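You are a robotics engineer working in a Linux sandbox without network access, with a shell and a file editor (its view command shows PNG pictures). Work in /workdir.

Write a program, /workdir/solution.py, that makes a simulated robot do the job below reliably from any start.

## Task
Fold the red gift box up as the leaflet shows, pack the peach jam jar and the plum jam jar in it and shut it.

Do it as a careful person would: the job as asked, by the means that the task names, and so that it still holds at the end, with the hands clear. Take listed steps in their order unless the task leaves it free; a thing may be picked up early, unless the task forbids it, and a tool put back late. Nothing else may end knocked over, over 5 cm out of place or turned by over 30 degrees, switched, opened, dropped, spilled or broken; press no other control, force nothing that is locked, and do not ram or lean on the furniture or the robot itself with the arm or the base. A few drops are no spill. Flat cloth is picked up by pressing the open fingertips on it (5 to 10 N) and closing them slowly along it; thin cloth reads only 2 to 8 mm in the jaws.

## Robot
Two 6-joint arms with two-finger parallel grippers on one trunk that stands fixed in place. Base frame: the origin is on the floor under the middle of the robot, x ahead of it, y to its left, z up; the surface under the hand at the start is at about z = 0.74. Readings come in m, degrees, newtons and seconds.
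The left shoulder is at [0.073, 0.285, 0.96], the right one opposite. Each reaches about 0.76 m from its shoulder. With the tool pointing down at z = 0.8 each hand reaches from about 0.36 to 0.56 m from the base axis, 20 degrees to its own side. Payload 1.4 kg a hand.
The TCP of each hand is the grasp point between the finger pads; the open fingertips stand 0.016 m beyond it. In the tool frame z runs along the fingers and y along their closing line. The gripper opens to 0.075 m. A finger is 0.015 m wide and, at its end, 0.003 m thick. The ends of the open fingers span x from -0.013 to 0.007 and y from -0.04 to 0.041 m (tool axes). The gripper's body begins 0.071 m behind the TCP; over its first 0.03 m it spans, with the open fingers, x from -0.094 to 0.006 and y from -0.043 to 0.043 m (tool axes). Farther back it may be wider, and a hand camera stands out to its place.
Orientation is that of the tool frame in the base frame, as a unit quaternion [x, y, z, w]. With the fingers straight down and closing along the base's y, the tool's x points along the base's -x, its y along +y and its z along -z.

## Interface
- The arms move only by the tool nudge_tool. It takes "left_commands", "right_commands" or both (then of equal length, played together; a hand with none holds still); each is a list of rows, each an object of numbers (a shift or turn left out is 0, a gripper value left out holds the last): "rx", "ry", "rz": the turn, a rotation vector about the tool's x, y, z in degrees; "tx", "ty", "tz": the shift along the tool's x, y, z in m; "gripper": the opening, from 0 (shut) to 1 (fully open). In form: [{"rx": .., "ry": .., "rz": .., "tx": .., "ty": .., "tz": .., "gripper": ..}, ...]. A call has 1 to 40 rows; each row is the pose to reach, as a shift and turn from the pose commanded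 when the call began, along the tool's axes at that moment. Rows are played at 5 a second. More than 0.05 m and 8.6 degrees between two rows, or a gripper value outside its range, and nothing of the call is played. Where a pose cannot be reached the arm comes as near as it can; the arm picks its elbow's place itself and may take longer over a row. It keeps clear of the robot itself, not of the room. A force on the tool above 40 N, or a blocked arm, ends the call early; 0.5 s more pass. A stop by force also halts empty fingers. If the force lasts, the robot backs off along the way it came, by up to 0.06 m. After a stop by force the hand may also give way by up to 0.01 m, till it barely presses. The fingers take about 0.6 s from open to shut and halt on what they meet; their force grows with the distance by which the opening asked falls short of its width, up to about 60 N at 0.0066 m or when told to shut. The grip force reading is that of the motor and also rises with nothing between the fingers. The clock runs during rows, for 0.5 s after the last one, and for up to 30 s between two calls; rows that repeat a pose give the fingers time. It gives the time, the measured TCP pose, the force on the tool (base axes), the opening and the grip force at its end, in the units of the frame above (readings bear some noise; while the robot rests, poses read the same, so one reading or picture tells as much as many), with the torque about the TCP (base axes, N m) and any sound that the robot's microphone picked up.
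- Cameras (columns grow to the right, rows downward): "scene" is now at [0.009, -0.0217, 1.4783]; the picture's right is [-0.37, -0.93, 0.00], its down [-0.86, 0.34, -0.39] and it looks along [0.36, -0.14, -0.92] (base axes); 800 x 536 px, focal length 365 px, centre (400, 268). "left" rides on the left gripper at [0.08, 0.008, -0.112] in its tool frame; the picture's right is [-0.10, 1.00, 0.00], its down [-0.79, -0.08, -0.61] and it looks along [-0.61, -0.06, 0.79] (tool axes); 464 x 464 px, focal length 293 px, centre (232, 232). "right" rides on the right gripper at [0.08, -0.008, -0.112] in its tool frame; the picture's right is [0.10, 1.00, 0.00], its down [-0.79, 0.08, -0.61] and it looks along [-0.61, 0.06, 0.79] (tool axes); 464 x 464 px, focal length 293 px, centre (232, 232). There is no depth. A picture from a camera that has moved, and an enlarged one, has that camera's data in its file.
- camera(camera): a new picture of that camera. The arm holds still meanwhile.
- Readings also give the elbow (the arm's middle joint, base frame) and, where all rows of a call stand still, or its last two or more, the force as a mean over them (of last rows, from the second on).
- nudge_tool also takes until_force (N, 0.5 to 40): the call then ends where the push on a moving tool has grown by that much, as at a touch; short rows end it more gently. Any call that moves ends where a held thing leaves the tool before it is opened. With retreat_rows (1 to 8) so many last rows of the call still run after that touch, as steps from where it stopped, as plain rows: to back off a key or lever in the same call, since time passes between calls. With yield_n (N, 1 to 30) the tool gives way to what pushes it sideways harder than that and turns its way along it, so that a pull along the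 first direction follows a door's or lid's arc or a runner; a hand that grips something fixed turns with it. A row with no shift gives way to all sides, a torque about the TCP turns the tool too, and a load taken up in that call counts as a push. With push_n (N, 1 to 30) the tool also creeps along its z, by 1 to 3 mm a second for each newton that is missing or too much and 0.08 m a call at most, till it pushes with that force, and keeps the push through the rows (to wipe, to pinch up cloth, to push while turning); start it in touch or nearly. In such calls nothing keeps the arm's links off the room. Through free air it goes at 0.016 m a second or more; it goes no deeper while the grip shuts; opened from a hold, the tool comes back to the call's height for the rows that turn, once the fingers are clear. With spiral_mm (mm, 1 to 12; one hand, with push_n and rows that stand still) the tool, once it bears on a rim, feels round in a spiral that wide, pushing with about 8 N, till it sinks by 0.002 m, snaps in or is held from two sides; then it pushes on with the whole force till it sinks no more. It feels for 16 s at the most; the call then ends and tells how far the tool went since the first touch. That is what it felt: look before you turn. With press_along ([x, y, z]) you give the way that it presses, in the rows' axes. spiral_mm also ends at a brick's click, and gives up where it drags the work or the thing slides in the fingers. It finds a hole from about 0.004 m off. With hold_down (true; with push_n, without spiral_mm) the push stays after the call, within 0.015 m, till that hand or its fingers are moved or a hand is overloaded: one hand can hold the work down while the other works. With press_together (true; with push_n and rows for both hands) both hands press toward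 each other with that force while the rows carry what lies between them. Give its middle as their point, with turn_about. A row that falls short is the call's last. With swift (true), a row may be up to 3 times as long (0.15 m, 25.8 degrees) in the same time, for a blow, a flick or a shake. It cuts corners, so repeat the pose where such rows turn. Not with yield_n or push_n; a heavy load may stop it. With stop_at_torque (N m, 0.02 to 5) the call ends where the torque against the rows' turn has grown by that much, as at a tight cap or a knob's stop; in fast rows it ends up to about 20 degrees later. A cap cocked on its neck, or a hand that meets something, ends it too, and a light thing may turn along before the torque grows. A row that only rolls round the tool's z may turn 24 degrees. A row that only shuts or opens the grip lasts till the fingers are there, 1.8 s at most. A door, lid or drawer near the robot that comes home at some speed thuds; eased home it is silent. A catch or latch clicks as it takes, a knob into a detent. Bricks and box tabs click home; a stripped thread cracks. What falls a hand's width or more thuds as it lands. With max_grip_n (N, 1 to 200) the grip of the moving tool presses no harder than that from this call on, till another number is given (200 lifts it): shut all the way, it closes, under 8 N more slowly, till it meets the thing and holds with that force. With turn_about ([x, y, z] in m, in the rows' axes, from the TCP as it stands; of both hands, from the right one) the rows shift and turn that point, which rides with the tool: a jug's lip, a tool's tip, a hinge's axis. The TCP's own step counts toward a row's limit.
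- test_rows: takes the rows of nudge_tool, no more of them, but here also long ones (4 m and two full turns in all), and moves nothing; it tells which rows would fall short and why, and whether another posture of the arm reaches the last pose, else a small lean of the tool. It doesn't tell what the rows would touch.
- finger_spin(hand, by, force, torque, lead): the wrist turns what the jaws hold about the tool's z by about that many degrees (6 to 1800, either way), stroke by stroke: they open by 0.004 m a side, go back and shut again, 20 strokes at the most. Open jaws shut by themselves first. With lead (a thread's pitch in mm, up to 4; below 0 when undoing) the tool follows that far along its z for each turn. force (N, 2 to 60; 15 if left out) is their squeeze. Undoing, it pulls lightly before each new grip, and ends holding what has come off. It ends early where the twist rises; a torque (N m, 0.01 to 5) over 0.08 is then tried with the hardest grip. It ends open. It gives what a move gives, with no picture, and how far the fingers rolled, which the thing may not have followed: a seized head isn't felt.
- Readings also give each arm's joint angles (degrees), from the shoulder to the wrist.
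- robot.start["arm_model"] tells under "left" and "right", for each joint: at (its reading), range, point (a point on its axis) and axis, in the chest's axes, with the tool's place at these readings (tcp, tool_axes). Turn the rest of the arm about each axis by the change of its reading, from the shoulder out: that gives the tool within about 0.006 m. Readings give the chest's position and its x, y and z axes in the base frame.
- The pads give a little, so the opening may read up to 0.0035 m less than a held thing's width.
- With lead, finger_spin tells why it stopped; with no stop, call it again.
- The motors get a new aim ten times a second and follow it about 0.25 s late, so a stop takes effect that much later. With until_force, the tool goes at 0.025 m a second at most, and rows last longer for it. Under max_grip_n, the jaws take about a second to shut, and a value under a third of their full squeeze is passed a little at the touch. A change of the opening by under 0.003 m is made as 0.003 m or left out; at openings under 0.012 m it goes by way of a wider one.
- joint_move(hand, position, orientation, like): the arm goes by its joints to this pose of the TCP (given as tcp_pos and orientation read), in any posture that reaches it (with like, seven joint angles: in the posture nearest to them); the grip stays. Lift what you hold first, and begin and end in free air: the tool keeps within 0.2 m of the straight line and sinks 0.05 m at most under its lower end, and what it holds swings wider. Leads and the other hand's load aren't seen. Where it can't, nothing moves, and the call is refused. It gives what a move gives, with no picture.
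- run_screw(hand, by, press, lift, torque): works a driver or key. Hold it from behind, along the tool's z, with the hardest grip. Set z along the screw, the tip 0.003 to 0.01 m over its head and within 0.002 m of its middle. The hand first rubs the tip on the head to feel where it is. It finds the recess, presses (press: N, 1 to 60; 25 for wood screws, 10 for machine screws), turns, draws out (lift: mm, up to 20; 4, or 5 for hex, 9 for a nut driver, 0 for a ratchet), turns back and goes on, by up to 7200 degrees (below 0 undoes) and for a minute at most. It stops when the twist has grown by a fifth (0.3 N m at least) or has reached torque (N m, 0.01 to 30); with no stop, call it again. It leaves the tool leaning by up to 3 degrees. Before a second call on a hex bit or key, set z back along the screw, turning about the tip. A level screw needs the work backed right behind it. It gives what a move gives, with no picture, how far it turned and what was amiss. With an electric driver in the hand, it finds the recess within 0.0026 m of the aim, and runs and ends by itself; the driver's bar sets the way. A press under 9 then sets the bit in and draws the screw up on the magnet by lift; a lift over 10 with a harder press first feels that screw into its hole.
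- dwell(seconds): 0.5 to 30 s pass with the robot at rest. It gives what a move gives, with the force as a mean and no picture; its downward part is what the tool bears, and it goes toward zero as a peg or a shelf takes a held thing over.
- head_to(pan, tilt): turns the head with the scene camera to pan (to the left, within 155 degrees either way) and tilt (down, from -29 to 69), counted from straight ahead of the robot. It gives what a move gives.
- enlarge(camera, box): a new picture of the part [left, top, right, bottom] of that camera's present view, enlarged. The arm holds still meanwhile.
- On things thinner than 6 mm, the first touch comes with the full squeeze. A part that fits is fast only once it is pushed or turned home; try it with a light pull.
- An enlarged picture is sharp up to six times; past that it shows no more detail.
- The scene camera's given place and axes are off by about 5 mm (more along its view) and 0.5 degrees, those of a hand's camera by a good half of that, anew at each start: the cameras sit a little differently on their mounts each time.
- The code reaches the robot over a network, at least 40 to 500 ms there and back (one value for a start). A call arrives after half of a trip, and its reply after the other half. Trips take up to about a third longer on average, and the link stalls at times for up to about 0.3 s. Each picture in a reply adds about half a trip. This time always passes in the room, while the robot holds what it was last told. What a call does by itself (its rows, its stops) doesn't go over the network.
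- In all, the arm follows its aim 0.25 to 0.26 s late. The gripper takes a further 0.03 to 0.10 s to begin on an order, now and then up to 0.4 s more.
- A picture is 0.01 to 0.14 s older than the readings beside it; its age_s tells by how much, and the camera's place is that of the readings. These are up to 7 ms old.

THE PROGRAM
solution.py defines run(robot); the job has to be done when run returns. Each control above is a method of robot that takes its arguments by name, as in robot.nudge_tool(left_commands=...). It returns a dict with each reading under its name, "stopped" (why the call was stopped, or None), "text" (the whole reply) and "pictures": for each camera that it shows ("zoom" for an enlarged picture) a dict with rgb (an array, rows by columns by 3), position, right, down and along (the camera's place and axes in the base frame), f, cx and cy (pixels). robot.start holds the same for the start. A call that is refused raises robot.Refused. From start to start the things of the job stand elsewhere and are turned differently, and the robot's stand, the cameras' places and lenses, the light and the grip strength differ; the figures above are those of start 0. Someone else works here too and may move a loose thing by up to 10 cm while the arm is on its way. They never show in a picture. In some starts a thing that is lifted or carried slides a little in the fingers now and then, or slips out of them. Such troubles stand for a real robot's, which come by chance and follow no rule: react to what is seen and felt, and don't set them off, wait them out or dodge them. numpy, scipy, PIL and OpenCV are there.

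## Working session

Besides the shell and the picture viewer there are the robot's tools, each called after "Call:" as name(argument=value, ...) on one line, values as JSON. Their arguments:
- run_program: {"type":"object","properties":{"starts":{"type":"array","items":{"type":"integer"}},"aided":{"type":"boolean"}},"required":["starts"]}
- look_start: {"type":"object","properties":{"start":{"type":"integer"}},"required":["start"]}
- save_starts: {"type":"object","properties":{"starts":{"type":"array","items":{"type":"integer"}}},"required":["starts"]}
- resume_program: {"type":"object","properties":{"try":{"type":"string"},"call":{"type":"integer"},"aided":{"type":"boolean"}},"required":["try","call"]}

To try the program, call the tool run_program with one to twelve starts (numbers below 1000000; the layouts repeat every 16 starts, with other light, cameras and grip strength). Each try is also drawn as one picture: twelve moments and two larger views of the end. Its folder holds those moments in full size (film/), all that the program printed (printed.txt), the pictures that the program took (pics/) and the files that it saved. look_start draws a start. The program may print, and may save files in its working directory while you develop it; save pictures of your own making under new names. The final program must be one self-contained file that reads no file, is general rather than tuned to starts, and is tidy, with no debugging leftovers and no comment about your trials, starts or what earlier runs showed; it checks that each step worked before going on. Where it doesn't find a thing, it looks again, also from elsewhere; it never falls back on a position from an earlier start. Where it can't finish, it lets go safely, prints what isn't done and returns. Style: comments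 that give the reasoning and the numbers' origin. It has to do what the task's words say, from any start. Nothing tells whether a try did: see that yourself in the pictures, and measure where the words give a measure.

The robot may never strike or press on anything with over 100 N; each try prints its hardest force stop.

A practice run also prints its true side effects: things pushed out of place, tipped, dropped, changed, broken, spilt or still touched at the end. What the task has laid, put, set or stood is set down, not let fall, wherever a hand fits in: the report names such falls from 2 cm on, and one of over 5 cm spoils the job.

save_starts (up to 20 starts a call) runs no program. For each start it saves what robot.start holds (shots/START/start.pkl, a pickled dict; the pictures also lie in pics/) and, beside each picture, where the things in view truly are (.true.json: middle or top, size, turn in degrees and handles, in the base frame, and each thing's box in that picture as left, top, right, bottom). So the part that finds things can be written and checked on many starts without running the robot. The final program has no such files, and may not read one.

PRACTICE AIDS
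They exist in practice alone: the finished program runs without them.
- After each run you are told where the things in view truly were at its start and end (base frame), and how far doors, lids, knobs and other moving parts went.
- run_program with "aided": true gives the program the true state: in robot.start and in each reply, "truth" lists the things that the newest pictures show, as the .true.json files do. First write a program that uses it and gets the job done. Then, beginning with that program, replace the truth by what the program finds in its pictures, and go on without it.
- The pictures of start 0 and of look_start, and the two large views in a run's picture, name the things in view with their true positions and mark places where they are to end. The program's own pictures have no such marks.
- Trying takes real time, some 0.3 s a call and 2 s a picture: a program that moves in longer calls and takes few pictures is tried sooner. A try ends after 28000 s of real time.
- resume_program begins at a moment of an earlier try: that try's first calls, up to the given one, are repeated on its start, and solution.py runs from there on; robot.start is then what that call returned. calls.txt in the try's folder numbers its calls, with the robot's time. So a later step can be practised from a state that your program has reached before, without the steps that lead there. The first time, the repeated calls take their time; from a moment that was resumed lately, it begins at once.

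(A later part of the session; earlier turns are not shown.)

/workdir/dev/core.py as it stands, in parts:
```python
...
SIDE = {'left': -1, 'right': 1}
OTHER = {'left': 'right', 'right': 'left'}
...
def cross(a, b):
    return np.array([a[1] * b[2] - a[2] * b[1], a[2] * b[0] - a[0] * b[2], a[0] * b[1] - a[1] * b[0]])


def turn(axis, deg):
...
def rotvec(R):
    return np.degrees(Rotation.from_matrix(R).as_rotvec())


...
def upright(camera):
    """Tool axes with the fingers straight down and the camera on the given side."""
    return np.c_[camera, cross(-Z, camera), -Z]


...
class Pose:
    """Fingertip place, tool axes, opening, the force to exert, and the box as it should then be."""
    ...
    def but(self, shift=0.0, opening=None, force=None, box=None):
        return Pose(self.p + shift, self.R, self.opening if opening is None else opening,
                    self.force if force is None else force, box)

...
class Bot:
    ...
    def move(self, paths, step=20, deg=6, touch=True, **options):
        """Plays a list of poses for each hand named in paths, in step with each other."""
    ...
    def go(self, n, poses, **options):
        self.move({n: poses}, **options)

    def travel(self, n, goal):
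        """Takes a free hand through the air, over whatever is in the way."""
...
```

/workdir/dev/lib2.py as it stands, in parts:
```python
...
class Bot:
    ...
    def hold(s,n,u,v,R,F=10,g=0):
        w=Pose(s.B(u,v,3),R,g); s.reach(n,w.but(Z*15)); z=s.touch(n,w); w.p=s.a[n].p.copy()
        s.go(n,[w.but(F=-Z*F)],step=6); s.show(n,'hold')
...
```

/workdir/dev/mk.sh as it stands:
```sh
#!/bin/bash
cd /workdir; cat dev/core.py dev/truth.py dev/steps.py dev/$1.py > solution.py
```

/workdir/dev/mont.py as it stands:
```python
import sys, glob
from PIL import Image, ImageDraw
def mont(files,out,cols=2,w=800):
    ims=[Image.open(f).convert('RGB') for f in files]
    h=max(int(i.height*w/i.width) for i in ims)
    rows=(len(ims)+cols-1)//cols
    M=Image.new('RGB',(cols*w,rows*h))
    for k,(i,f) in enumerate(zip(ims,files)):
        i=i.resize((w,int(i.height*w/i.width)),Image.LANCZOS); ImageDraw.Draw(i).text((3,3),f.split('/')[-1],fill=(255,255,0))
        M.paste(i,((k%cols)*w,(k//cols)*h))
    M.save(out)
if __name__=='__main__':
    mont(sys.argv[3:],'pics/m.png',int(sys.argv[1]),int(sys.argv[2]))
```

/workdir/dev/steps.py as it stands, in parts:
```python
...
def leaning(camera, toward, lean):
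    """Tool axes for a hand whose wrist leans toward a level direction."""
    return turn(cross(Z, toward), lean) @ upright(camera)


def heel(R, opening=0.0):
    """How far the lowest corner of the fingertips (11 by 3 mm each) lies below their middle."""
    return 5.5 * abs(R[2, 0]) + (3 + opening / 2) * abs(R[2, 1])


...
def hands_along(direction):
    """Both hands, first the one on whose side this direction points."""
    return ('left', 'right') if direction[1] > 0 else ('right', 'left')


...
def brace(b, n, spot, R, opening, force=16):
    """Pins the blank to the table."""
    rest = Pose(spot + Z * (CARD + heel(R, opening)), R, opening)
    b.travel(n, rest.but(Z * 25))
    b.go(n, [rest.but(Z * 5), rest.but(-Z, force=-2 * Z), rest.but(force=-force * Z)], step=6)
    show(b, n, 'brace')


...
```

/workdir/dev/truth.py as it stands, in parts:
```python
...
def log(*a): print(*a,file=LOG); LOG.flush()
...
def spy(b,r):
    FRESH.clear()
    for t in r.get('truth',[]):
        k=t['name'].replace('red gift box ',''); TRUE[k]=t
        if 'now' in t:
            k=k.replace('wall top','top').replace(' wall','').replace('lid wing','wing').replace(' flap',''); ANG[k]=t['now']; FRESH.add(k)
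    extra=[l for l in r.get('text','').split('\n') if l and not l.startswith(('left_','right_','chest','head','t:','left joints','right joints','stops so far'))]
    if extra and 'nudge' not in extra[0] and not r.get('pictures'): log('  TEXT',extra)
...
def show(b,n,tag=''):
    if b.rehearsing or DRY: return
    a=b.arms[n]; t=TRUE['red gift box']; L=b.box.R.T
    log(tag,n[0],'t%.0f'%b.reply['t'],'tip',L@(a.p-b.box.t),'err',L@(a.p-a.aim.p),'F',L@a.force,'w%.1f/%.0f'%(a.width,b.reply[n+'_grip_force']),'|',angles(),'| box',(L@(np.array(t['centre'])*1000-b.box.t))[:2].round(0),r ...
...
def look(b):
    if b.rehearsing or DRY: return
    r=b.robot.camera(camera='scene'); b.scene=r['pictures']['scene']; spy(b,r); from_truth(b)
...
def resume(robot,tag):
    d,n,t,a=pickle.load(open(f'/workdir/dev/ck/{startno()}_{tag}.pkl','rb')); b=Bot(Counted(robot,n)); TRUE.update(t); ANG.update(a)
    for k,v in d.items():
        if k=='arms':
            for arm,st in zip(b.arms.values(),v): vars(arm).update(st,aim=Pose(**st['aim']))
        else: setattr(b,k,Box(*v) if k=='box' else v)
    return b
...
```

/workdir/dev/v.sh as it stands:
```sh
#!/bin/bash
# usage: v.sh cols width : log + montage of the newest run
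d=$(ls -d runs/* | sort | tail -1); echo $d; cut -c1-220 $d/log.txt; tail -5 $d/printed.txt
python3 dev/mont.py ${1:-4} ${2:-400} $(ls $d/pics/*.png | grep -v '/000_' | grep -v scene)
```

Call:
run_program(starts=[2,13], aided=true)

```text
start 2: the program ran to its end; ended at 190 s after 73 calls; force stops 0; side effects: none; picture: runs/041_start2/film.png
truly, at the start (base frame, m): red gift box middle [0.408, -0.059, 0.741], turned -94.0 degrees; peach jam jar middle [0.488, 0.273, 0.761], turned -65.0 degrees; red gift box inside top [0.412, -0.059, 0.743], turned -94.0 degrees; plum jam jar middle [0.243, -0.339, 0.761], turned -74.0 degrees; red gift box right front ear middle [0.312, -0.168, 0.741], turned to -0.0 degrees (shut 90.0, open 0.0); red gift box right wall top middle [0.397, -0.223, 0.741], turned to 0.0 degrees (shut 90.0, open 0.0); red gift box right inner wall middle [0.395, -0.26, 0.741], turned to 0.0 degrees (shut 90.0, open 0.0); red gift box right outer wall middle [0.4, -0.186, 0.741], turned to -0.0 degrees (shut 90.0, open 0.0); red gift box right back ear middle [0.489, -0.179, 0.741], turned to 0.0 degrees (shut 90.0, open 0.0); red gift box front wall middle [0.318, -0.053, 0.741], turned to 0.0 degrees (shut 90.0, open 0.0); red gift box back wall middle [0.498, -0.064, 0.741], turned to -0.0 degrees (shut 90.0, open 0.0); red gift box right lid wing middle [0.58, -0.177, 0.741], turned to 0.0 degrees (shut 90.0, open 0.0); red gift box left front ear middle [0.326, 0.062, 0.741], turned to -0.0 degrees (shut 90.0, open 0.0); red gift box lid middle [0.587, -0.07, 0.741], turned to -0.0 degrees (shut 90.0, open 0.0); red gift box left outer wall middle [0.416, 0.069, 0.741], turned to -0.0 degrees (shut 90.0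, open 0.0); red gift box left back ear middle [0.504, 0.051, 0.741], turned to 0.0 degrees (shut 90.0, open 0.0)
truly, at the end (base frame, m): red gift box middle [0.365, -0.003, 0.742], turned -179.0 degrees; peach jam jar middle [0.328, 0.447, 0.761], turned -65.0 degrees; red gift box inside top [0.365, -0.007, 0.743], turned -179.0 degrees; plum jam jar middle [0.334, -0.448, 0.761], turned -75.0 degrees; red gift box tuck flap middle [0.371, -0.267, 0.742], turned to -0.0 degrees (shut 90.0, open 0.0); red gift box right lid wing middle [0.262, -0.185, 0.742], turned to 0.1 degrees (shut 90.0, open 0.0); red gift box lid middle [0.369, -0.182, 0.742], turned to 0.1 degrees (shut 90.0, open 0.0); red gift box left lid wing middle [0.476, -0.18, 0.742], turned to 0.0 degrees (shut 90.0, open 0.0); red gift box right back ear middle [0.252, -0.095, 0.742], turned to 0.1 degrees (shut 90.0, open 0.0); red gift box back wall middle [0.367, -0.093, 0.741], turned to -0.0 degrees (shut 90.0, open 0.0); red gift box right front ear middle [0.248, 0.084, 0.742], turned to 0.1 degrees (shut 90.0, open 0.0)
truly, parts that move: red gift box right front ear turns from 90 (shut) to 0 (open) degrees: -0 at the start, -0 to 0.1 on the way, 0.1 at the end; red gift box right wall top turns from 90 (shut) to 0 (open) degrees: 0 at the start, 0 to 0 on the way, -0 at the end; red gift box right inner wall turns from 90 (shut) to 0 (open) degrees: 0 at the start, 0 to 0 on the way, 0 at the end; red gift box right outer wall turns from 90 (shut) to 0 (open) degrees: -0 at the start, -0 to -0 on the way, 0 at the end; red gift box right back ear turns from 90 (shut) to 0 (open) degrees: 0 at the start, 0 to 0.1 on the way, 0.1 at the end; red gift box front wall turns from 90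 (shut) to 0 (open) degrees: 0 at the start, 0 to 0.1 on the way, 0 at the end; red gift box back wall turns from 90 (shut) to 0 (open) degrees: -0 at the start, -0.3 to -0 on the way, -0 at the end; red gift box right lid wing turns from 90 (shut) to 0 (open) degrees: 0 at the start, 0 to 0.1 on the way, 0.1 at the end

start 13: the program ran to its end; ended at 212 s after 80 calls; force stops 0; side effects: none; picture: runs/041_start13/film.png
truly, at the start (base frame, m): red gift box middle [0.393, 0.063, 0.741], turned -83.0 degrees; peach jam jar middle [0.379, 0.373, 0.761], turned 123.0 degrees; red gift box inside top [0.397, 0.063, 0.743], turned -83.0 degrees; plum jam jar middle [0.475, -0.242, 0.761], turned 105.0 degrees; red gift box left outer wall middle [0.378, 0.19, 0.741], turned to -0.0 degrees (shut 90.0, open 0.0); red gift box left wall top middle [0.374, 0.227, 0.741], turned to 0.0 degrees (shut 90.0, open 0.0); red gift box left front ear middle [0.291, 0.167, 0.741], turned to -0.0 degrees (shut 90.0, open 0.0); red gift box left inner wall middle [0.37, 0.263, 0.741], turned to 0.0 degrees (shut 90.0, open 0.0); red gift box left back ear middle [0.468, 0.188, 0.741], turned to 0.0 degrees (shut 90.0, open 0.0); red gift box front wall middle [0.303, 0.053, 0.741], turned to 0.0 degrees (shut 90.0, open 0.0); red gift box back wall middle [0.483, 0.073, 0.741], turned to -0.0 degrees (shut 90.0, open 0.0); red gift box left lid wing middle [0.559, 0.19, 0.741], turned to 0.0 degrees (shut 90.0, open 0.0); red gift box right front ear middle [0.318, -0.062, 0.741], turned to -0.0 degrees (shut 90.0, open 0.0); red gift box lid middle [0.571, 0.084, 0.741], turned to -0.0 degrees (shut 90.0, open 0.0); red gift box right outer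 wall middle [0.408, -0.064, 0.741], turned to -0.0 degrees (shut 90.0, open 0.0); red gift box right back ear middle [0.495, -0.041, 0.741], turned to 0.0 degrees (shut 90.0, open 0.0)
truly, at the end (base frame, m): red gift box middle [0.358, 0.005, 0.741], turned 0.0 degrees; peach jam jar middle [0.329, 0.452, 0.761], turned 123.0 degrees; red gift box inside top [0.358, 0.009, 0.743], turned 0.0 degrees; plum jam jar middle [0.332, -0.444, 0.761], turned 104.0 degrees; red gift box tuck flap middle [0.36, 0.269, 0.741], turned to 0.0 degrees (shut 90.0, open 0.0); red gift box left lid wing middle [0.252, 0.185, 0.742], turned to 0.0 degrees (shut 90.0, open 0.0); red gift box lid middle [0.359, 0.184, 0.741], turned to -0.0 degrees (shut 90.0, open 0.0); red gift box right lid wing middle [0.466, 0.183, 0.742], turned to 0.0 degrees (shut 90.0, open 0.0); red gift box left back ear middle [0.268, 0.095, 0.767], turned to 89.2 degrees (shut 90.0, open 0.0); red gift box left front ear middle [0.242, -0.084, 0.742], turned to 0.0 degrees (shut 90.0, open 0.0); red gift box front wall middle [0.357, -0.085, 0.742], turned to 0.0 degrees (shut 90.0, open 0.0)
truly, parts that move: red gift box left outer wall turns from 90 (shut) to 0 (open) degrees: -0 at the start, -0 to 0.1 on the way, 0.1 at the end; red gift box left wall top turns from 90 (shut) to 0 (open) degrees: 0 at the start, 0 to 0 on the way, -0 at the end; red gift box left front ear turns from 90 (shut) to 0 (open) degrees: -0 at the start, -0 to -0 on the way, 0 at the end; red gift box left inner wall turns from 90 (shut) to 0 (open) degrees: 0 at the start, 0 to 0 on the way, -0 at the end; red gift box left back ear turns from 90 (shut) to 0 (open) degrees: 0 at the start, 0 to 172 on the way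, 89.2 at the end; red gift box front wall turns from 90 (shut) to 0 (open) degrees: 0 at the start, 0 to 0 on the way, 0 at the end; red gift box back wall turns from 90 (shut) to 0 (open) degrees: -0 at the start, -0.3 to -0 on the way, 0 at the end; red gift box left lid wing turns from 90 (shut) to 0 (open) degrees: 0 at the start, 0 to 0 on the way, 0 at the end
```

```bash
cd /workdir; grep -v '^FIT' runs/041_start2/log.txt | cut -c1-200; echo; grep -v '^FIT' runs/041_start13/log.txt | tail -22 | cut -c1-200
```

```text
jar l t14 tip [-336.9   57.2   13.2] err [-0.1  0.5  1.2] F [-0.5  1.8  1. ] w52.7/22 |  | box [0. 0.] 0 0
jar r t28 tip [ 290.8 -145.7   12.8] err [-0.  -0.7  0.8] F [-0.3  0.2  0.3] w52.4/22 |  | box [0. 0.] 0 0
CHECKPOINT jars 041_start2 call 19 t 35.9 | [408. -59.] -94 
brace r t46 tip [30.3 85.8  6.7] err [0.3 0.8 0.7] F [-0.1 -0.5 16.5] w40.1/0 |  | box [0. 0.] 0 0
lifted l t57 tip [-135.3   80.5   27.8] err [ 9.7 -1.5  3.6] F [-7.5 -0.   2.5] w0.0/42 | LBE=33 | box [0. 0.] 0 0
let go l t58 tip [-157.2   79.4   21.3] err [ 1.8 -2.6 -2.9] F [-0.4 -0.1  0. ] w0.0/42 | LBE=12 | box [0. 0.] 0 0
flat l t66 tip [-54.9  84.    7.9] err [-2.4  2.  -0.3] F [0.1 0.4 5. ] w0.0/42 | LBE=172 | box [0. 0.] 0 0
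rest l t69 tip [-108.2   81.    75.4] err [ 0.4 -1.  -5.3] F [-0.   0.4 -1. ] w0.0/42 | LBE=93 | box [0. 0.] 0 0
CHECKPOINT ear 041_start2 call 32 t 77.7 | [408. -58.] -94 
pinched l t85 tip [-88.5  87.5  32.3] err [-0.2 -0.5  2.9] F [-0.8 -0.2  0.8] w2.0/56 | LBE=89 | box [3. 0.] 0 0
slid l t92 tip [-92.8  89.   32.7] err [-4.5  1.   3.3] F [ 1.1 -1.2  0.7] w2.0/56 | LBE=91 | box [-5. -1.] 1 0
CHECKPOINT side 041_start2 call 39 t 98.3 | [364.   1.] -179 
brace r t107 tip [23.5 21.9  3.9] err [-1.5 -0.1 -0.6] F [-0.7  0.7 17.6] w0.0/43 | LBE=91 | box [0. 0.] 0 0
lifted l t117 tip [ 12.2 -76.9  41. ] err [-12.8  50.6  11. ] F [-0.1  0.3 -0.1] w0.0/42 | LBE=91 | box [0. 0.] 0 0
let go l t119 tip [  26.  -141.1   28.4] err [ 1.   0.4 -1.7] F [-1.3  1.4 -1.6] w0.0/43 | LBE=91 | box [0. 0.] 0 0
brace r t136 tip [23.4 23.2  4.1] err [-1.6  1.2 -0.4] F [-1.2 -0.8 14.8] w0.0/43 | LBE=91 | box [0. 0.] 0 0
lifted l t147 tip [ 10.  -72.4  46.2] err [-15.   55.1  16.2] F [0.3 0.6 0.3] w0.0/44 | LBE=91 | box [0. 0.] 0 0
let go l t148 tip [  26.3 -140.5   28.4] err [ 1.3  1.  -1.7] F [-1.2  0.8 -1.2] w0.0/44 | LBE=91 | box [0. 0.] 0 0
brace r t167 tip [22.8 23.8  3.9] err [-2.2  1.8 -0.6] F [-0.4  1.9 16.9] w0.0/44 | LBE=91 | box [0. 0.] 0 0
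lifted l t177 tip [  8.  -58.6  57.4] err [-17.   68.9  25.5] F [-0.5 -0.1 -0.1] w0.0/44 | LBE=91 | box [-1.  5.] 0 0
let go l t179 tip [  25.4 -140.6   31.5] err [ 0.4  0.9 -0.4] F [-0.3  1.2  0. ] w0.0/43 | LBE=91 | box [-1.  5.] 0 0
ERROR Unfit('own body') [('run', 552), ('main', 848), ('raise_front', 803), ('raise_panel', 784)]

CHECKPOINT jars 041_start13 call 19 t 35.3 | [393.  63.] -83 
brace r t48 tip [30.7 86.6  9.5] err [0.7 1.6 3.6] F [ 0.2 -0.2 17. ] w40.0/0 |  | box [0. 0.] 0 0
lifted l t57 tip [-132.6   80.5   29.8] err [12.4 -1.5  3. ] F [-6.2 -0.5  2.5] w0.0/42 | LBE=33 | box [0. 0.] 0 0
let go l t59 tip [-159.6   82.4   26.7] err [-0.6  0.4 -0.1] F [ 0.6  1.7 -1.4] w0.0/42 | LBE=11 | box [0. 0.] 0 0
flat l t67 tip [-55.2  83.2   9.6] err [-2.7  1.2  1.5] F [-1.3 -0.   5.5] w0.0/42 | LBE=172 | box [0. 0.] 0 0
rest l t70 tip [-110.    79.4   77.5] err [-1.4 -2.6 -3.2] F [ 0.  -0.7  0. ] w0.0/42 | LBE=93 | box [0. 0.] 0 0
CHECKPOINT ear 041_start13 call 32 t 80.0 | [393.  63.] -83 LBE=93
pinched l t86 tip [-87.8  88.3  30.8] err [0.8 0.3 1.3] F [0.4 0.2 0.6] w2.0/55 | LBE=89 | box [1. 2.] 1 0
slid l t91 tip [-81.5  91.   29.5] err [7.1 3.  0.1] F [ 2.2  0.  -0.4] w2.0/55 | LBE=89 | box [8. 9.] 1 0
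pinched l t107 tip [-90.   86.6  29.9] err [ 0.7 -1.4  0.4] F [-0.6  0.1  1.5] w2.0/55 | LBE=90 | box [-2.  2.] 1 0
slid l t110 tip [-88.9  87.9  31.3] err [ 1.7 -0.1  1.8] F [-1.2  1.5 -0.2] w2.0/55 | LBE=89 | box [-2.  3.] 1 0
CHECKPOINT side 041_start13 call 46 t 116.8 | [358.   3.] 1 LBE=89
brace l t126 tip [-24.5  22.8   7. ] err [0.5 0.8 2.5] F [-1.8  0.1 18.3] w0.0/42 | LBE=89 | box [0. 0.] 0 0
lifted r t136 tip [-13.6 -76.9  41.7] err [11.4 50.6 11.6] F [-0.2 -0.4 -0.3] w0.0/42 | LBE=89 | box [0. 0.] 0 0
let go r t138 tip [ -24.7 -139.9   30. ] err [ 0.3  1.6 -0.1] F [-0.1 -0.2  0. ] w0.0/42 | LBE=89 | box [0. 0.] 0 0
brace l t156 tip [-23.9  22.3   7.3] err [1.1 0.3 2.8] F [-0.4  0.8 16. ] w0.0/41 | LBE=89 | box [0. 0.] 0 0
lifted r t167 tip [-11.5 -71.2  44.1] err [13.5 56.3 14.2] F [ 0.3 -1.  -0.5] w0.0/42 | LBE=89 | box [0. 0.] 0 0
let go r t168 tip [ -26.3 -142.1   28.7] err [-1.3 -0.6 -1.1] F [-0.5  0.2 -0.9] w0.0/42 | LBE=89 | box [0. 0.] 0 0
brace l t188 tip [ 2.2 22.1  7.3] err [2.2 0.1 2.8] F [ 0.9  0.3 18.7] w0.0/41 | LBE=89 | box [0. 0.] 0 0
lifted r t199 tip [-31.7 -58.6  59.4] err [18.3 68.9 26.6] F [ 1.2  0.8 -1.5] w0.0/43 | LBE=89 | box [0. 3.] -1 0
let go r t200 tip [ -49.1 -142.4   34.2] err [ 0.9 -0.9  1.4] F [0.8 0.8 0.7] w0.0/42 | LBE=89 | box [0. 3.] -1 0
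ERROR Unfit('out of reach') [('run', 552), ('main', 848), ('raise_front', 803), ('raise_panel', 784)]
```

```bash
cd /workdir && cat > dev/m2.py <<'E'


def main(robot):
    b = resume(robot,'side'); look(b)
    near=-np.sign(b.box.U[0]); out=-b.box.V; n=hands_along(out)[0]; m=OTHER[n]; arm=b.arms[n]
    brace(b,m,b.box.at(25*near,22),leaning(-X,-Y*SIDE[m],30),0); hold=b.arms[m].aim
    along=b.box.U*near; R=turn(cross(Z,out),6)@upright(along); edge=b.box.at(25*near,-124.4)
    def at(gap,z,inward=0.,down=0.): return Pose(edge+out*(3+gap)+Z*(heel(R)+z),R,0,-out*inward-Z*down)
    def both(poses,tag):
        b.move({n:poses,m:[hold.but(force=hold.force-.4*out*(p.force@out)) for p in poses]},step=50,deg=8.5); show(b,n,tag); log('    R',rotvec(b.box.R.T@arm.R@R.T@b.box.R))
    def pic(): spy(b,b.robot.camera(camera=n))
    b.travel(n,at(7,20)); b.go(n,[at(7,4),at(7,-1,0,1.5),at(7,-1,0,1.5)],step=5); show(b,n,'table'); pic()
    felt=np.clip(arm.p[2]-at(0,0).p[2],-3,5)
    for f in (1,3,5,7,10): both([at(0,felt,f-1,2),at(0,felt,f,2)],f'push {f}'); f in (3,7) and pic()
    for z in (0,3,6,10,15,22,30): both([at(0,felt+z,10)]*2,f'rise {z}'); z in (6,22) and pic()
E
dev/mk.sh m2
```

```text
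(no output)
```

Call:
resume_program(try="041_start2", call=39, aided=true)

```text
start 2: the program ran to its end; ended at 123 s after 22 calls; force stops 0; side effects: jam box is still touched; picture: runs/042_start2/film.png
truly, at the start (base frame, m): red gift box middle [0.408, -0.059, 0.741], turned -94.0 degrees; peach jam jar middle [0.488, 0.273, 0.761], turned -65.0 degrees; red gift box inside top [0.412, -0.059, 0.743], turned -94.0 degrees; plum jam jar middle [0.243, -0.339, 0.761], turned -74.0 degrees; red gift box right front ear middle [0.312, -0.168, 0.741], turned to -0.0 degrees (shut 90.0, open 0.0); red gift box right wall top middle [0.397, -0.223, 0.741], turned to 0.0 degrees (shut 90.0, open 0.0); red gift box right inner wall middle [0.395, -0.26, 0.741], turned to 0.0 degrees (shut 90.0, open 0.0); red gift box right outer wall middle [0.4, -0.186, 0.741], turned to -0.0 degrees (shut 90.0, open 0.0); red gift box right back ear middle [0.489, -0.179, 0.741], turned to 0.0 degrees (shut 90.0, open 0.0); red gift box front wall middle [0.318, -0.053, 0.741], turned to 0.0 degrees (shut 90.0, open 0.0); red gift box back wall middle [0.498, -0.064, 0.741], turned to -0.0 degrees (shut 90.0, open 0.0); red gift box right lid wing middle [0.58, -0.177, 0.741], turned to 0.0 degrees (shut 90.0, open 0.0); red gift box left front ear middle [0.326, 0.062, 0.741], turned to -0.0 degrees (shut 90.0, open 0.0); red gift box lid middle [0.587, -0.07, 0.741], turned to -0.0 degrees (shut 90.0, open 0.0); red gift box left outer wall middle [0.416, 0.069, 0.741], turned to -0.0 degrees (shut 90.0, open 0.0); red gift box left back ear middle [0.504, 0.051, 0.741], turned to 0.0 degrees (shut 90.0, open 0.0)
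truly, at the end (base frame, m): red gift box middle [0.364, 0.001, 0.741], turned -179.0 degrees; red gift box inside top [0.364, -0.003, 0.743], turned -179.0 degrees; red gift box front wall middle [0.362, 0.091, 0.742], turned to 0.0 degrees (shut 90.0, open 0.0); red gift box back wall middle [0.366, -0.09, 0.741], turned to -0.0 degrees (shut 90.0, open 0.0); red gift box right back ear middle [0.251, -0.09, 0.742], turned to 0.1 degrees (shut 90.0, open 0.0); red gift box right outer wall middle [0.237, -0.002, 0.742], turned to 0.0 degrees (shut 90.0, open 0.0); red gift box right front ear middle [0.247, 0.088, 0.742], turned to 0.1 degrees (shut 90.0, open 0.0); red gift box left back ear middle [0.455, -0.086, 0.767], turned to 90.9 degrees (shut 90.0, open 0.0); red gift box left front ear middle [0.477, 0.092, 0.742], turned to 0.0 degrees (shut 90.0, open 0.0); red gift box right wall top middle [0.199, -0.002, 0.742], turned to -0.0 degrees (shut 90.0, open 0.0); red gift box lid middle [0.368, -0.178, 0.742], turned to 0.3 degrees (shut 90.0, open 0.0); red gift box left outer wall middle [0.492, 0.004, 0.742], turned to 0.0 degrees (shut 90.0, open 0.0); red gift box right lid wing middle [0.261, -0.18, 0.742], turned to 0.1 degrees (shut 90.0, open 0.0); red gift box right inner wall middle [0.163, -0.003, 0.742], turned to 0.0 degrees (shut 90.0, open 0.0); red gift box left wall top middle [0.529, 0.004, 0.742], turned to -0.0 degrees (shut 90.0, open 0.0); red gift box left lid wing middle [0.475, -0.176, 0.742], turned to 0.0 degrees (shut 90.0, open 0.0)
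truly, parts that move: red gift box right front ear turns from 90 (shut) to 0 (open) degrees: -0 at the start, -0 to 0.1 on the way, 0.1 at the end; red gift box right wall top turns from 90 (shut) to 0 (open) degrees: 0 at the start, 0 to 0 on the way, -0 at the end; red gift box right inner wall turns from 90 (shut) to 0 (open) degrees: 0 at the start, 0 to 0 on the way, 0 at the end; red gift box right outer wall turns from 90 (shut) to 0 (open) degrees: -0 at the start, -0 to -0 on the way, 0 at the end; red gift box right back ear turns from 90 (shut) to 0 (open) degrees: 0 at the start, 0 to 0.1 on the way, 0.1 at the end; red gift box front wall turns from 90 (shut) to 0 (open) degrees: 0 at the start, 0 to 9.2 on the way, 0 at the end; red gift box back wall turns from 90 (shut) to 0 (open) degrees: -0 at the start, -0.3 to -0 on the way, -0 at the end; red gift box right lid wing turns from 90 (shut) to 0 (open) degrees: 0 at the start, 0 to 0.1 on the way, 0.1 at the end
```

```bash
cd /workdir && dev/v.sh 3 464
```

```text
runs/042_start2
brace r t106 tip [24.  22.4  4. ] err [-1.   0.4 -0.5] F [-0.9  0.3 15.5] w0.0/43 | LBE=91 | box [0. 0.] 0 0
table l t111 tip [  24.  -135.7    0. ] err [-1.  -1.3  0.7] F [-0.  -0.9  3.2] w0.0/43 | LBE=91 | box [0. 0.] 0 0
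push 1 l t112 tip [  23.8 -128.3   -0. ] err [-1.2 -0.9 -0. ] F [ 1.1 -2.   1.2] w0.0/43 | LBE=91 | box [0. 0.] 0 0
    R [-0.1  0.4  0.2]
push 3 l t113 tip [  23.  -125.     0.2] err [-2.   2.4  0.2] F [-1.3 -1.4  2. ] w0.0/43 | LBE=91 | box [0. 0.] 0 0
    R [0.8 0.3 0. ]
push 5 l t114 tip [  23.8 -125.3    0.1] err [-1.2  2.1  0.1] F [-2.2 -3.5  0.9] w0.0/43 | LBE=91 | box [0. 0.] 0 0
    R [ 0.8  0.2 -0.1]
push 7 l t115 tip [  24.5 -125.4   -0.1] err [-0.5  2.  -0.1] F [ 1.  -7.1  1.8] w0.0/43 | LBE=91 | box [0. 0.] 0 0
    R [ 0.7  0.1 -0. ]
push 10 l t116 tip [  25.2 -125.4    0.1] err [0.2 2.  0. ] F [-0.3 -8.8  2.5] w0.0/43 | LBE=91 | box [0. 0.] 0 0
    R [ 0.8  0.  -0.2]
rise 0 l t117 tip [  25.3 -125.9    0.7] err [0.3 1.5 0.7] F [-0.2 -9.9  0.4] w0.0/44 | LBE=91 | box [0. 0.] 0 0
    R [ 0.6 -0.1 -0.1]
rise 3 l t118 tip [  25.3 -125.9    0.8] err [ 0.3  1.5 -2.2] F [ 0.2 -9.6 -0.8] w0.0/43 | LBE=91 | box [0. 0.] 0 0
    R [ 0.6 -0.1 -0.1]
rise 6 l t119 tip [  25.5 -125.8    3.7] err [ 0.5  1.6 -2.4] F [ 0.1 -8.8 -1. ] w0.0/43 | front=3 LBE=91 | box [0. 0.] 0 0
    R [ 0.7 -0.1 -0.1]
rise 10 l t120 tip [  25.6 -125.5    6.7] err [ 0.6  1.9 -3.3] F [ 0.2 -9.4 -1.7] w0.0/43 | front=6 LBE=91 | box [0. 0.] 0 0
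    R [ 0.7 -0.1 -0.1]
rise 15 l t121 tip [  25.6 -125.    10.9] err [ 0.6  2.4 -4.1] F [ 0.  -9.3 -1.6] w0.0/43 | front=9 LBE=91 | box [0. 0.] 0 0
    R [ 1.  -0.  -0.1]
rise 22 l t122 tip [ 13.8 -79.8  32.5] err [-11.2  47.6  10.5] F [ 0.3  0.5 -1.3] w0.0/44 | LBE=91 | box [0. 0.] 0 0
    R [10.5  2.1 -0.8]
rise 30 l t123 tip [ 11.5 -77.2  42.2] err [-13.5  50.2  12.1] F [-0.5  0.3  0.4] w0.0/43 | LBE=91 | box [0. 0.] 0 0
    R [11.4  2.7 -0.8]
```

View /workdir/pics/m.png

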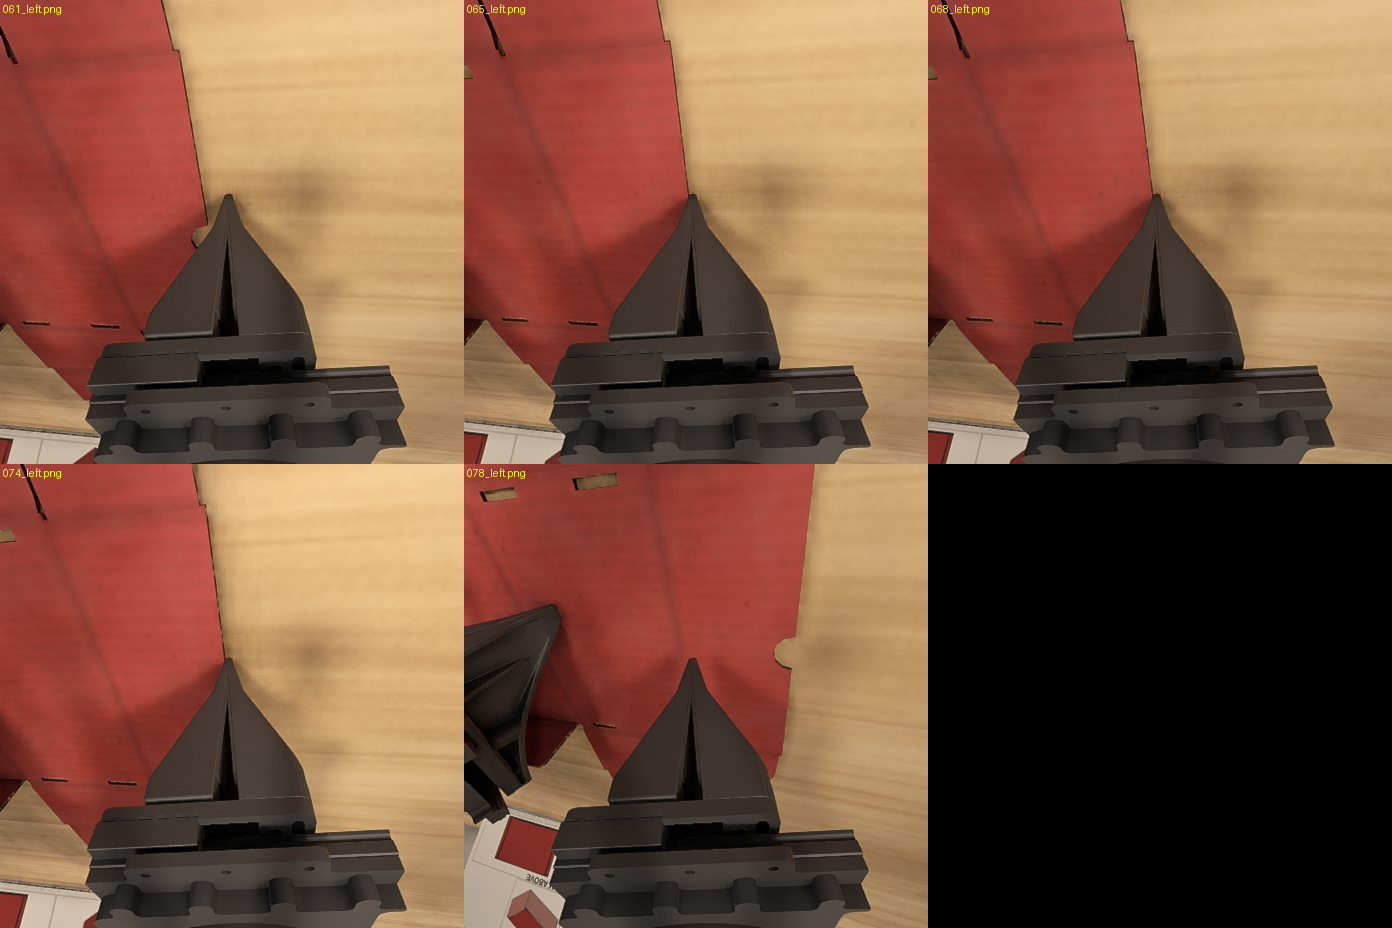

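```bash
cd /workdir && cat > dev/m2.py <<'E'


def main(robot):
    b = resume(robot,'side'); look(b)
    near=-np.sign(b.box.U[0]); out=-b.box.V; n=hands_along(out)[0]; m=OTHER[n]; arm=b.arms[n]
    brace(b,m,b.box.at(25*near,15),leaning(-X,-Y*SIDE[m],30),0); hold=b.arms[m].aim
    along=b.box.U*near; R=turn(cross(Z,out),10)@upright(along); edge=b.box.at(25*near,-124.4); G=40
    y=R[:,1]*np.sign(R[:,1]@out)
    def at(gap,z,inward=0.,down=0.): return Pose(edge+out*gap+Z*(.6+z)-y*G/2,R,G,-out*inward-Z*down)
    def both(poses,tag):
        b.move({n:poses,m:[hold.but(force=hold.force-.4*out*(p.force@out)) for p in poses]},step=50,deg=8.5); show(b,n,tag)
    for push in (7,10):
        b.travel(n,at(7,20)); b.go(n,[at(7,4),at(7,-1,0,1.5),at(7,-1,0,1.5)],step=5); show(b,n,'table')
        felt=np.clip(arm.p[2]-at(0,0).p[2],-3,5)
        both([at(0,felt,f,2) for f in np.linspace(1,push,8)],'push')
        for z in range(3,37,3):
            both([at(0,felt+z,push)]*2,f'rise {z}')
            if (arm.aim.p-arm.p)@out>25: break
        both([at(0,felt+z,f) for f in np.linspace(push,0,4)]+[at(10,felt+z+10)],'off')
        if ANG['front']>4: break
E
dev/mk.sh m2
```

```text
(no output)
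```

Call:
resume_program(try="041_start2", call=39, aided=true)

```text
start 2: the program ran to its end; ended at 140 s after 30 calls; force stops 0; side effects: jam box is still touched; picture: runs/043_start2/film.png
truly, at the start (base frame, m): red gift box middle [0.408, -0.059, 0.741], turned -94.0 degrees; peach jam jar middle [0.488, 0.273, 0.761], turned -65.0 degrees; red gift box inside top [0.412, -0.059, 0.743], turned -94.0 degrees; plum jam jar middle [0.243, -0.339, 0.761], turned -74.0 degrees; red gift box right front ear middle [0.312, -0.168, 0.741], turned to -0.0 degrees (shut 90.0, open 0.0); red gift box right wall top middle [0.397, -0.223, 0.741], turned to 0.0 degrees (shut 90.0, open 0.0); red gift box right inner wall middle [0.395, -0.26, 0.741], turned to 0.0 degrees (shut 90.0, open 0.0); red gift box right outer wall middle [0.4, -0.186, 0.741], turned to -0.0 degrees (shut 90.0, open 0.0); red gift box right back ear middle [0.489, -0.179, 0.741], turned to 0.0 degrees (shut 90.0, open 0.0); red gift box front wall middle [0.318, -0.053, 0.741], turned to 0.0 degrees (shut 90.0, open 0.0); red gift box back wall middle [0.498, -0.064, 0.741], turned to -0.0 degrees (shut 90.0, open 0.0); red gift box right lid wing middle [0.58, -0.177, 0.741], turned to 0.0 degrees (shut 90.0, open 0.0); red gift box left front ear middle [0.326, 0.062, 0.741], turned to -0.0 degrees (shut 90.0, open 0.0); red gift box lid middle [0.587, -0.07, 0.741], turned to -0.0 degrees (shut 90.0, open 0.0); red gift box left outer wall middle [0.416, 0.069, 0.741], turned to -0.0 degrees (shut 90.0, open 0.0); red gift box left back ear middle [0.504, 0.051, 0.741], turned to 0.0 degrees (shut 90.0, open 0.0)
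truly, at the end (base frame, m): red gift box middle [0.364, 0.001, 0.741], turned -179.0 degrees; peach jam jar middle [0.328, 0.447, 0.761], turned -65.0 degrees; red gift box inside top [0.364, -0.003, 0.743], turned -179.0 degrees; red gift box front wall middle [0.362, 0.091, 0.745], turned to 6.5 degrees (shut 90.0, open 0.0); red gift box back wall middle [0.366, -0.09, 0.741], turned to -0.0 degrees (shut 90.0, open 0.0); red gift box right outer wall middle [0.237, -0.001, 0.742], turned to 0.0 degrees (shut 90.0, open 0.0); red gift box right front ear middle [0.247, 0.088, 0.745], turned to 0.1 degrees (shut 90.0, open 0.0); red gift box right back ear middle [0.251, -0.09, 0.742], turned to 0.1 degrees (shut 90.0, open 0.0); red gift box left back ear middle [0.455, -0.086, 0.767], turned to 90.9 degrees (shut 90.0, open 0.0); red gift box right wall top middle [0.199, -0.002, 0.742], turned to -0.0 degrees (shut 90.0, open 0.0); red gift box left outer wall middle [0.492, 0.004, 0.742], turned to 0.0 degrees (shut 90.0, open 0.0); red gift box left front ear middle [0.477, 0.092, 0.745], turned to 0.0 degrees (shut 90.0, open 0.0); red gift box lid middle [0.368, -0.178, 0.742], turned to 0.3 degrees (shut 90.0, open 0.0); red gift box right lid wing middle [0.261, -0.18, 0.742], turned to 0.1 degrees (shut 90.0, open 0.0); red gift box right inner wall middle [0.163, -0.003, 0.742], turned to 0.0 degrees (shut 90.0, open 0.0); red gift box left wall top middle [0.529, 0.004, 0.742], turned to -0.0 degrees (shut 90.0, open 0.0)
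truly, parts that move: red gift box right front ear turns from 90 (shut) to 0 (open) degrees: -0 at the start, -0 to 0.1 on the way, 0.1 at the end; red gift box right wall top turns from 90 (shut) to 0 (open) degrees: 0 at the start, 0 to 0 on the way, -0 at the end; red gift box right inner wall turns from 90 (shut) to 0 (open) degrees: 0 at the start, 0 to 0 on the way, 0 at the end; red gift box right outer wall turns from 90 (shut) to 0 (open) degrees: -0 at the start, -0 to -0 on the way, 0 at the end; red gift box right back ear turns from 90 (shut) to 0 (open) degrees: 0 at the start, 0 to 0.1 on the way, 0.1 at the end; red gift box front wall turns from 90 (shut) to 0 (open) degrees: 0 at the start, 0 to 25.2 on the way, 6.5 at the end; red gift box back wall turns from 90 (shut) to 0 (open) degrees: -0 at the start, -0.3 to -0 on the way, -0 at the end; red gift box right lid wing turns from 90 (shut) to 0 (open) degrees: 0 at the start, 0 to 0.1 on the way, 0.1 at the end
```

```bash
cd /workdir && cut -c1-170 $(ls -d runs/* | tail -1)/log.txt
```

```text
brace r t106 tip [24.2 15.4  3.9] err [-0.8  0.4 -0.6] F [-0.6  1.1 17.3] w0.0/43 | LBE=91 | box [0. 0.] 0 0
table l t112 tip [  24.5 -113.3    3.7] err [-0.5 -1.6  0.6] F [ 0.7 -0.5  3.4] w40.1/0 | LBE=91 | box [0. 0.] 0 0
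push l t114 tip [  26.1 -103.4    4.4] err [1.1 1.3 0.7] F [-1.8 -5.3  2.2] w40.5/3 | LBE=91 | box [0. 0.] 0 0
rise 3 l t115 tip [  26.4 -103.6    4.3] err [ 1.4  1.1 -2.3] F [-0.5 -6.  -1.3] w40.5/3 | LBE=91 | box [0. 0.] 0 0
rise 6 l t116 tip [  26.4 -103.7    7. ] err [ 1.4  1.  -2.7] F [-0.4 -6.5 -1.6] w40.5/3 | front=3 LBE=91 | box [0. 0.] 0 0
rise 9 l t116 tip [  26.4 -103.4   10.2] err [ 1.4  1.3 -2.5] F [ 1.3 -6.3 -0.9] w40.5/3 | front=5 LBE=91 | box [0. 0.] 0 0
rise 12 l t118 tip [  26.6 -103.4   11. ] err [ 1.6  1.3 -4.7] F [ 1.4 -5.9 -1.5] w40.5/2 | front=6 LBE=91 | box [0. 0.] 0 0
rise 15 l t118 tip [  26.4 -103.2   14.6] err [ 1.4  1.5 -4.1] F [-0.3 -5.9 -3. ] w40.5/2 | front=9 LBE=91 | box [0. 0.] 0 0
rise 18 l t120 tip [  26.4 -103.    16.8] err [ 1.4  1.7 -4.9] F [-0.9 -4.4 -2.8] w40.5/3 | front=10 LBE=91 | box [0. 0.] 0 0
rise 21 l t120 tip [ 17.4 -73.3  32.2] err [-7.6 31.4  7.5] F [-0.4 -0.4  0. ] w40.1/0 | LBE=91 | box [0. 0.] 0 0
off l t122 tip [  26.3 -115.1   33.6] err [ 1.3 -0.4 -1.1] F [-0.6  0.1  0. ] w40.1/0 | LBE=91 | box [0. 0.] 0 0
table l t125 tip [  25.  -112.8    3.7] err [-0.  -1.1  0.6] F [-0.3  0.4  3.2] w40.1/0 | LBE=91 | box [0. 0.] 0 0
push l t127 tip [  27.9 -103.5    4.2] err [2.9 1.2 0.5] F [ 0.1 -9.2  0.9] w40.8/5 | LBE=91 | box [0. 0.] 0 0
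rise 3 l t128 tip [  28.1 -103.6    4.6] err [ 3.1  1.1 -2.1] F [ 0.3 -9.8 -0.7] w40.8/5 | LBE=91 | box [0. 0.] 0 0
rise 6 l t129 tip [  28.  -103.4    6.1] err [ 3.   1.3 -3.6] F [ 0.1 -8.9 -0.8] w40.8/5 | front=2 LBE=91 | box [0. 0.] 0 0
rise 9 l t130 tip [  28.  -103.8    8.7] err [ 3.   0.9 -4. ] F [ 1.7 -8.9 -1.3] w40.8/4 | front=4 LBE=91 | box [0. 0.] 0 0
rise 12 l t131 tip [  27.9 -103.6   11.2] err [ 2.9  1.1 -4.5] F [ 0.4 -9.  -0.4] w40.8/4 | front=6 LBE=91 | box [0. 0.] 0 0
rise 15 l t132 tip [  28.  -103.3   13.8] err [ 3.   1.4 -5. ] F [ 0.5 -8.5 -1.2] w40.8/5 | front=8 LBE=91 | box [0. 0.] 0 0
rise 18 l t133 tip [  28.  -102.6   17.5] err [ 3.   2.2 -4.2] F [ 1.4 -9.6 -2.7] w40.8/4 | front=11 LBE=91 | box [0. 0.] 0 0
rise 21 l t134 tip [  27.8 -102.2   19.5] err [ 2.8  2.5 -5.2] F [-0.1 -9.5 -2. ] w40.8/4 | front=13 LBE=91 | box [0. 0.] 0 0
rise 24 l t135 tip [  27.8 -101.6   22.6] err [ 2.8  3.1 -5.1] F [ 0.4 -9.1 -2.2] w40.8/4 | front=15 LBE=91 | box [0. 0.] 0 0
rise 27 l t136 tip [  27.9 -101.2   25.4] err [ 2.9  3.5 -5.3] F [ 1.4 -8.4 -2.8] w40.8/4 | front=18 LBE=91 | box [0. 0.] 0 0
rise 30 l t137 tip [  28.  -100.    28.8] err [ 3.   4.7 -4.9] F [ 0.8 -7.3 -2.3] w40.8/4 | front=21 LBE=91 | box [0. 0.] 0 0
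rise 33 l t138 tip [ 28.2 -98.2  33.1] err [ 3.2  6.5 -3.6] F [ 0.6 -6.8 -1.7] w40.8/4 | front=25 LBE=91 | box [0. 0.] 0 0
rise 36 l t139 tip [ 14.  -59.2  50.8] err [-11.   45.5  11.1] F [ 0.7 -0.6  0.2] w40.1/0 | front=6 LBE=91 | box [0. 0.] 0 0
off l t140 tip [  24.7 -113.3   47.7] err [-0.3  1.4 -2. ] F [-1.1  0.  -0.8] w40.1/0 | front=6 LBE=91 | box [0. 0.] 0 0
```

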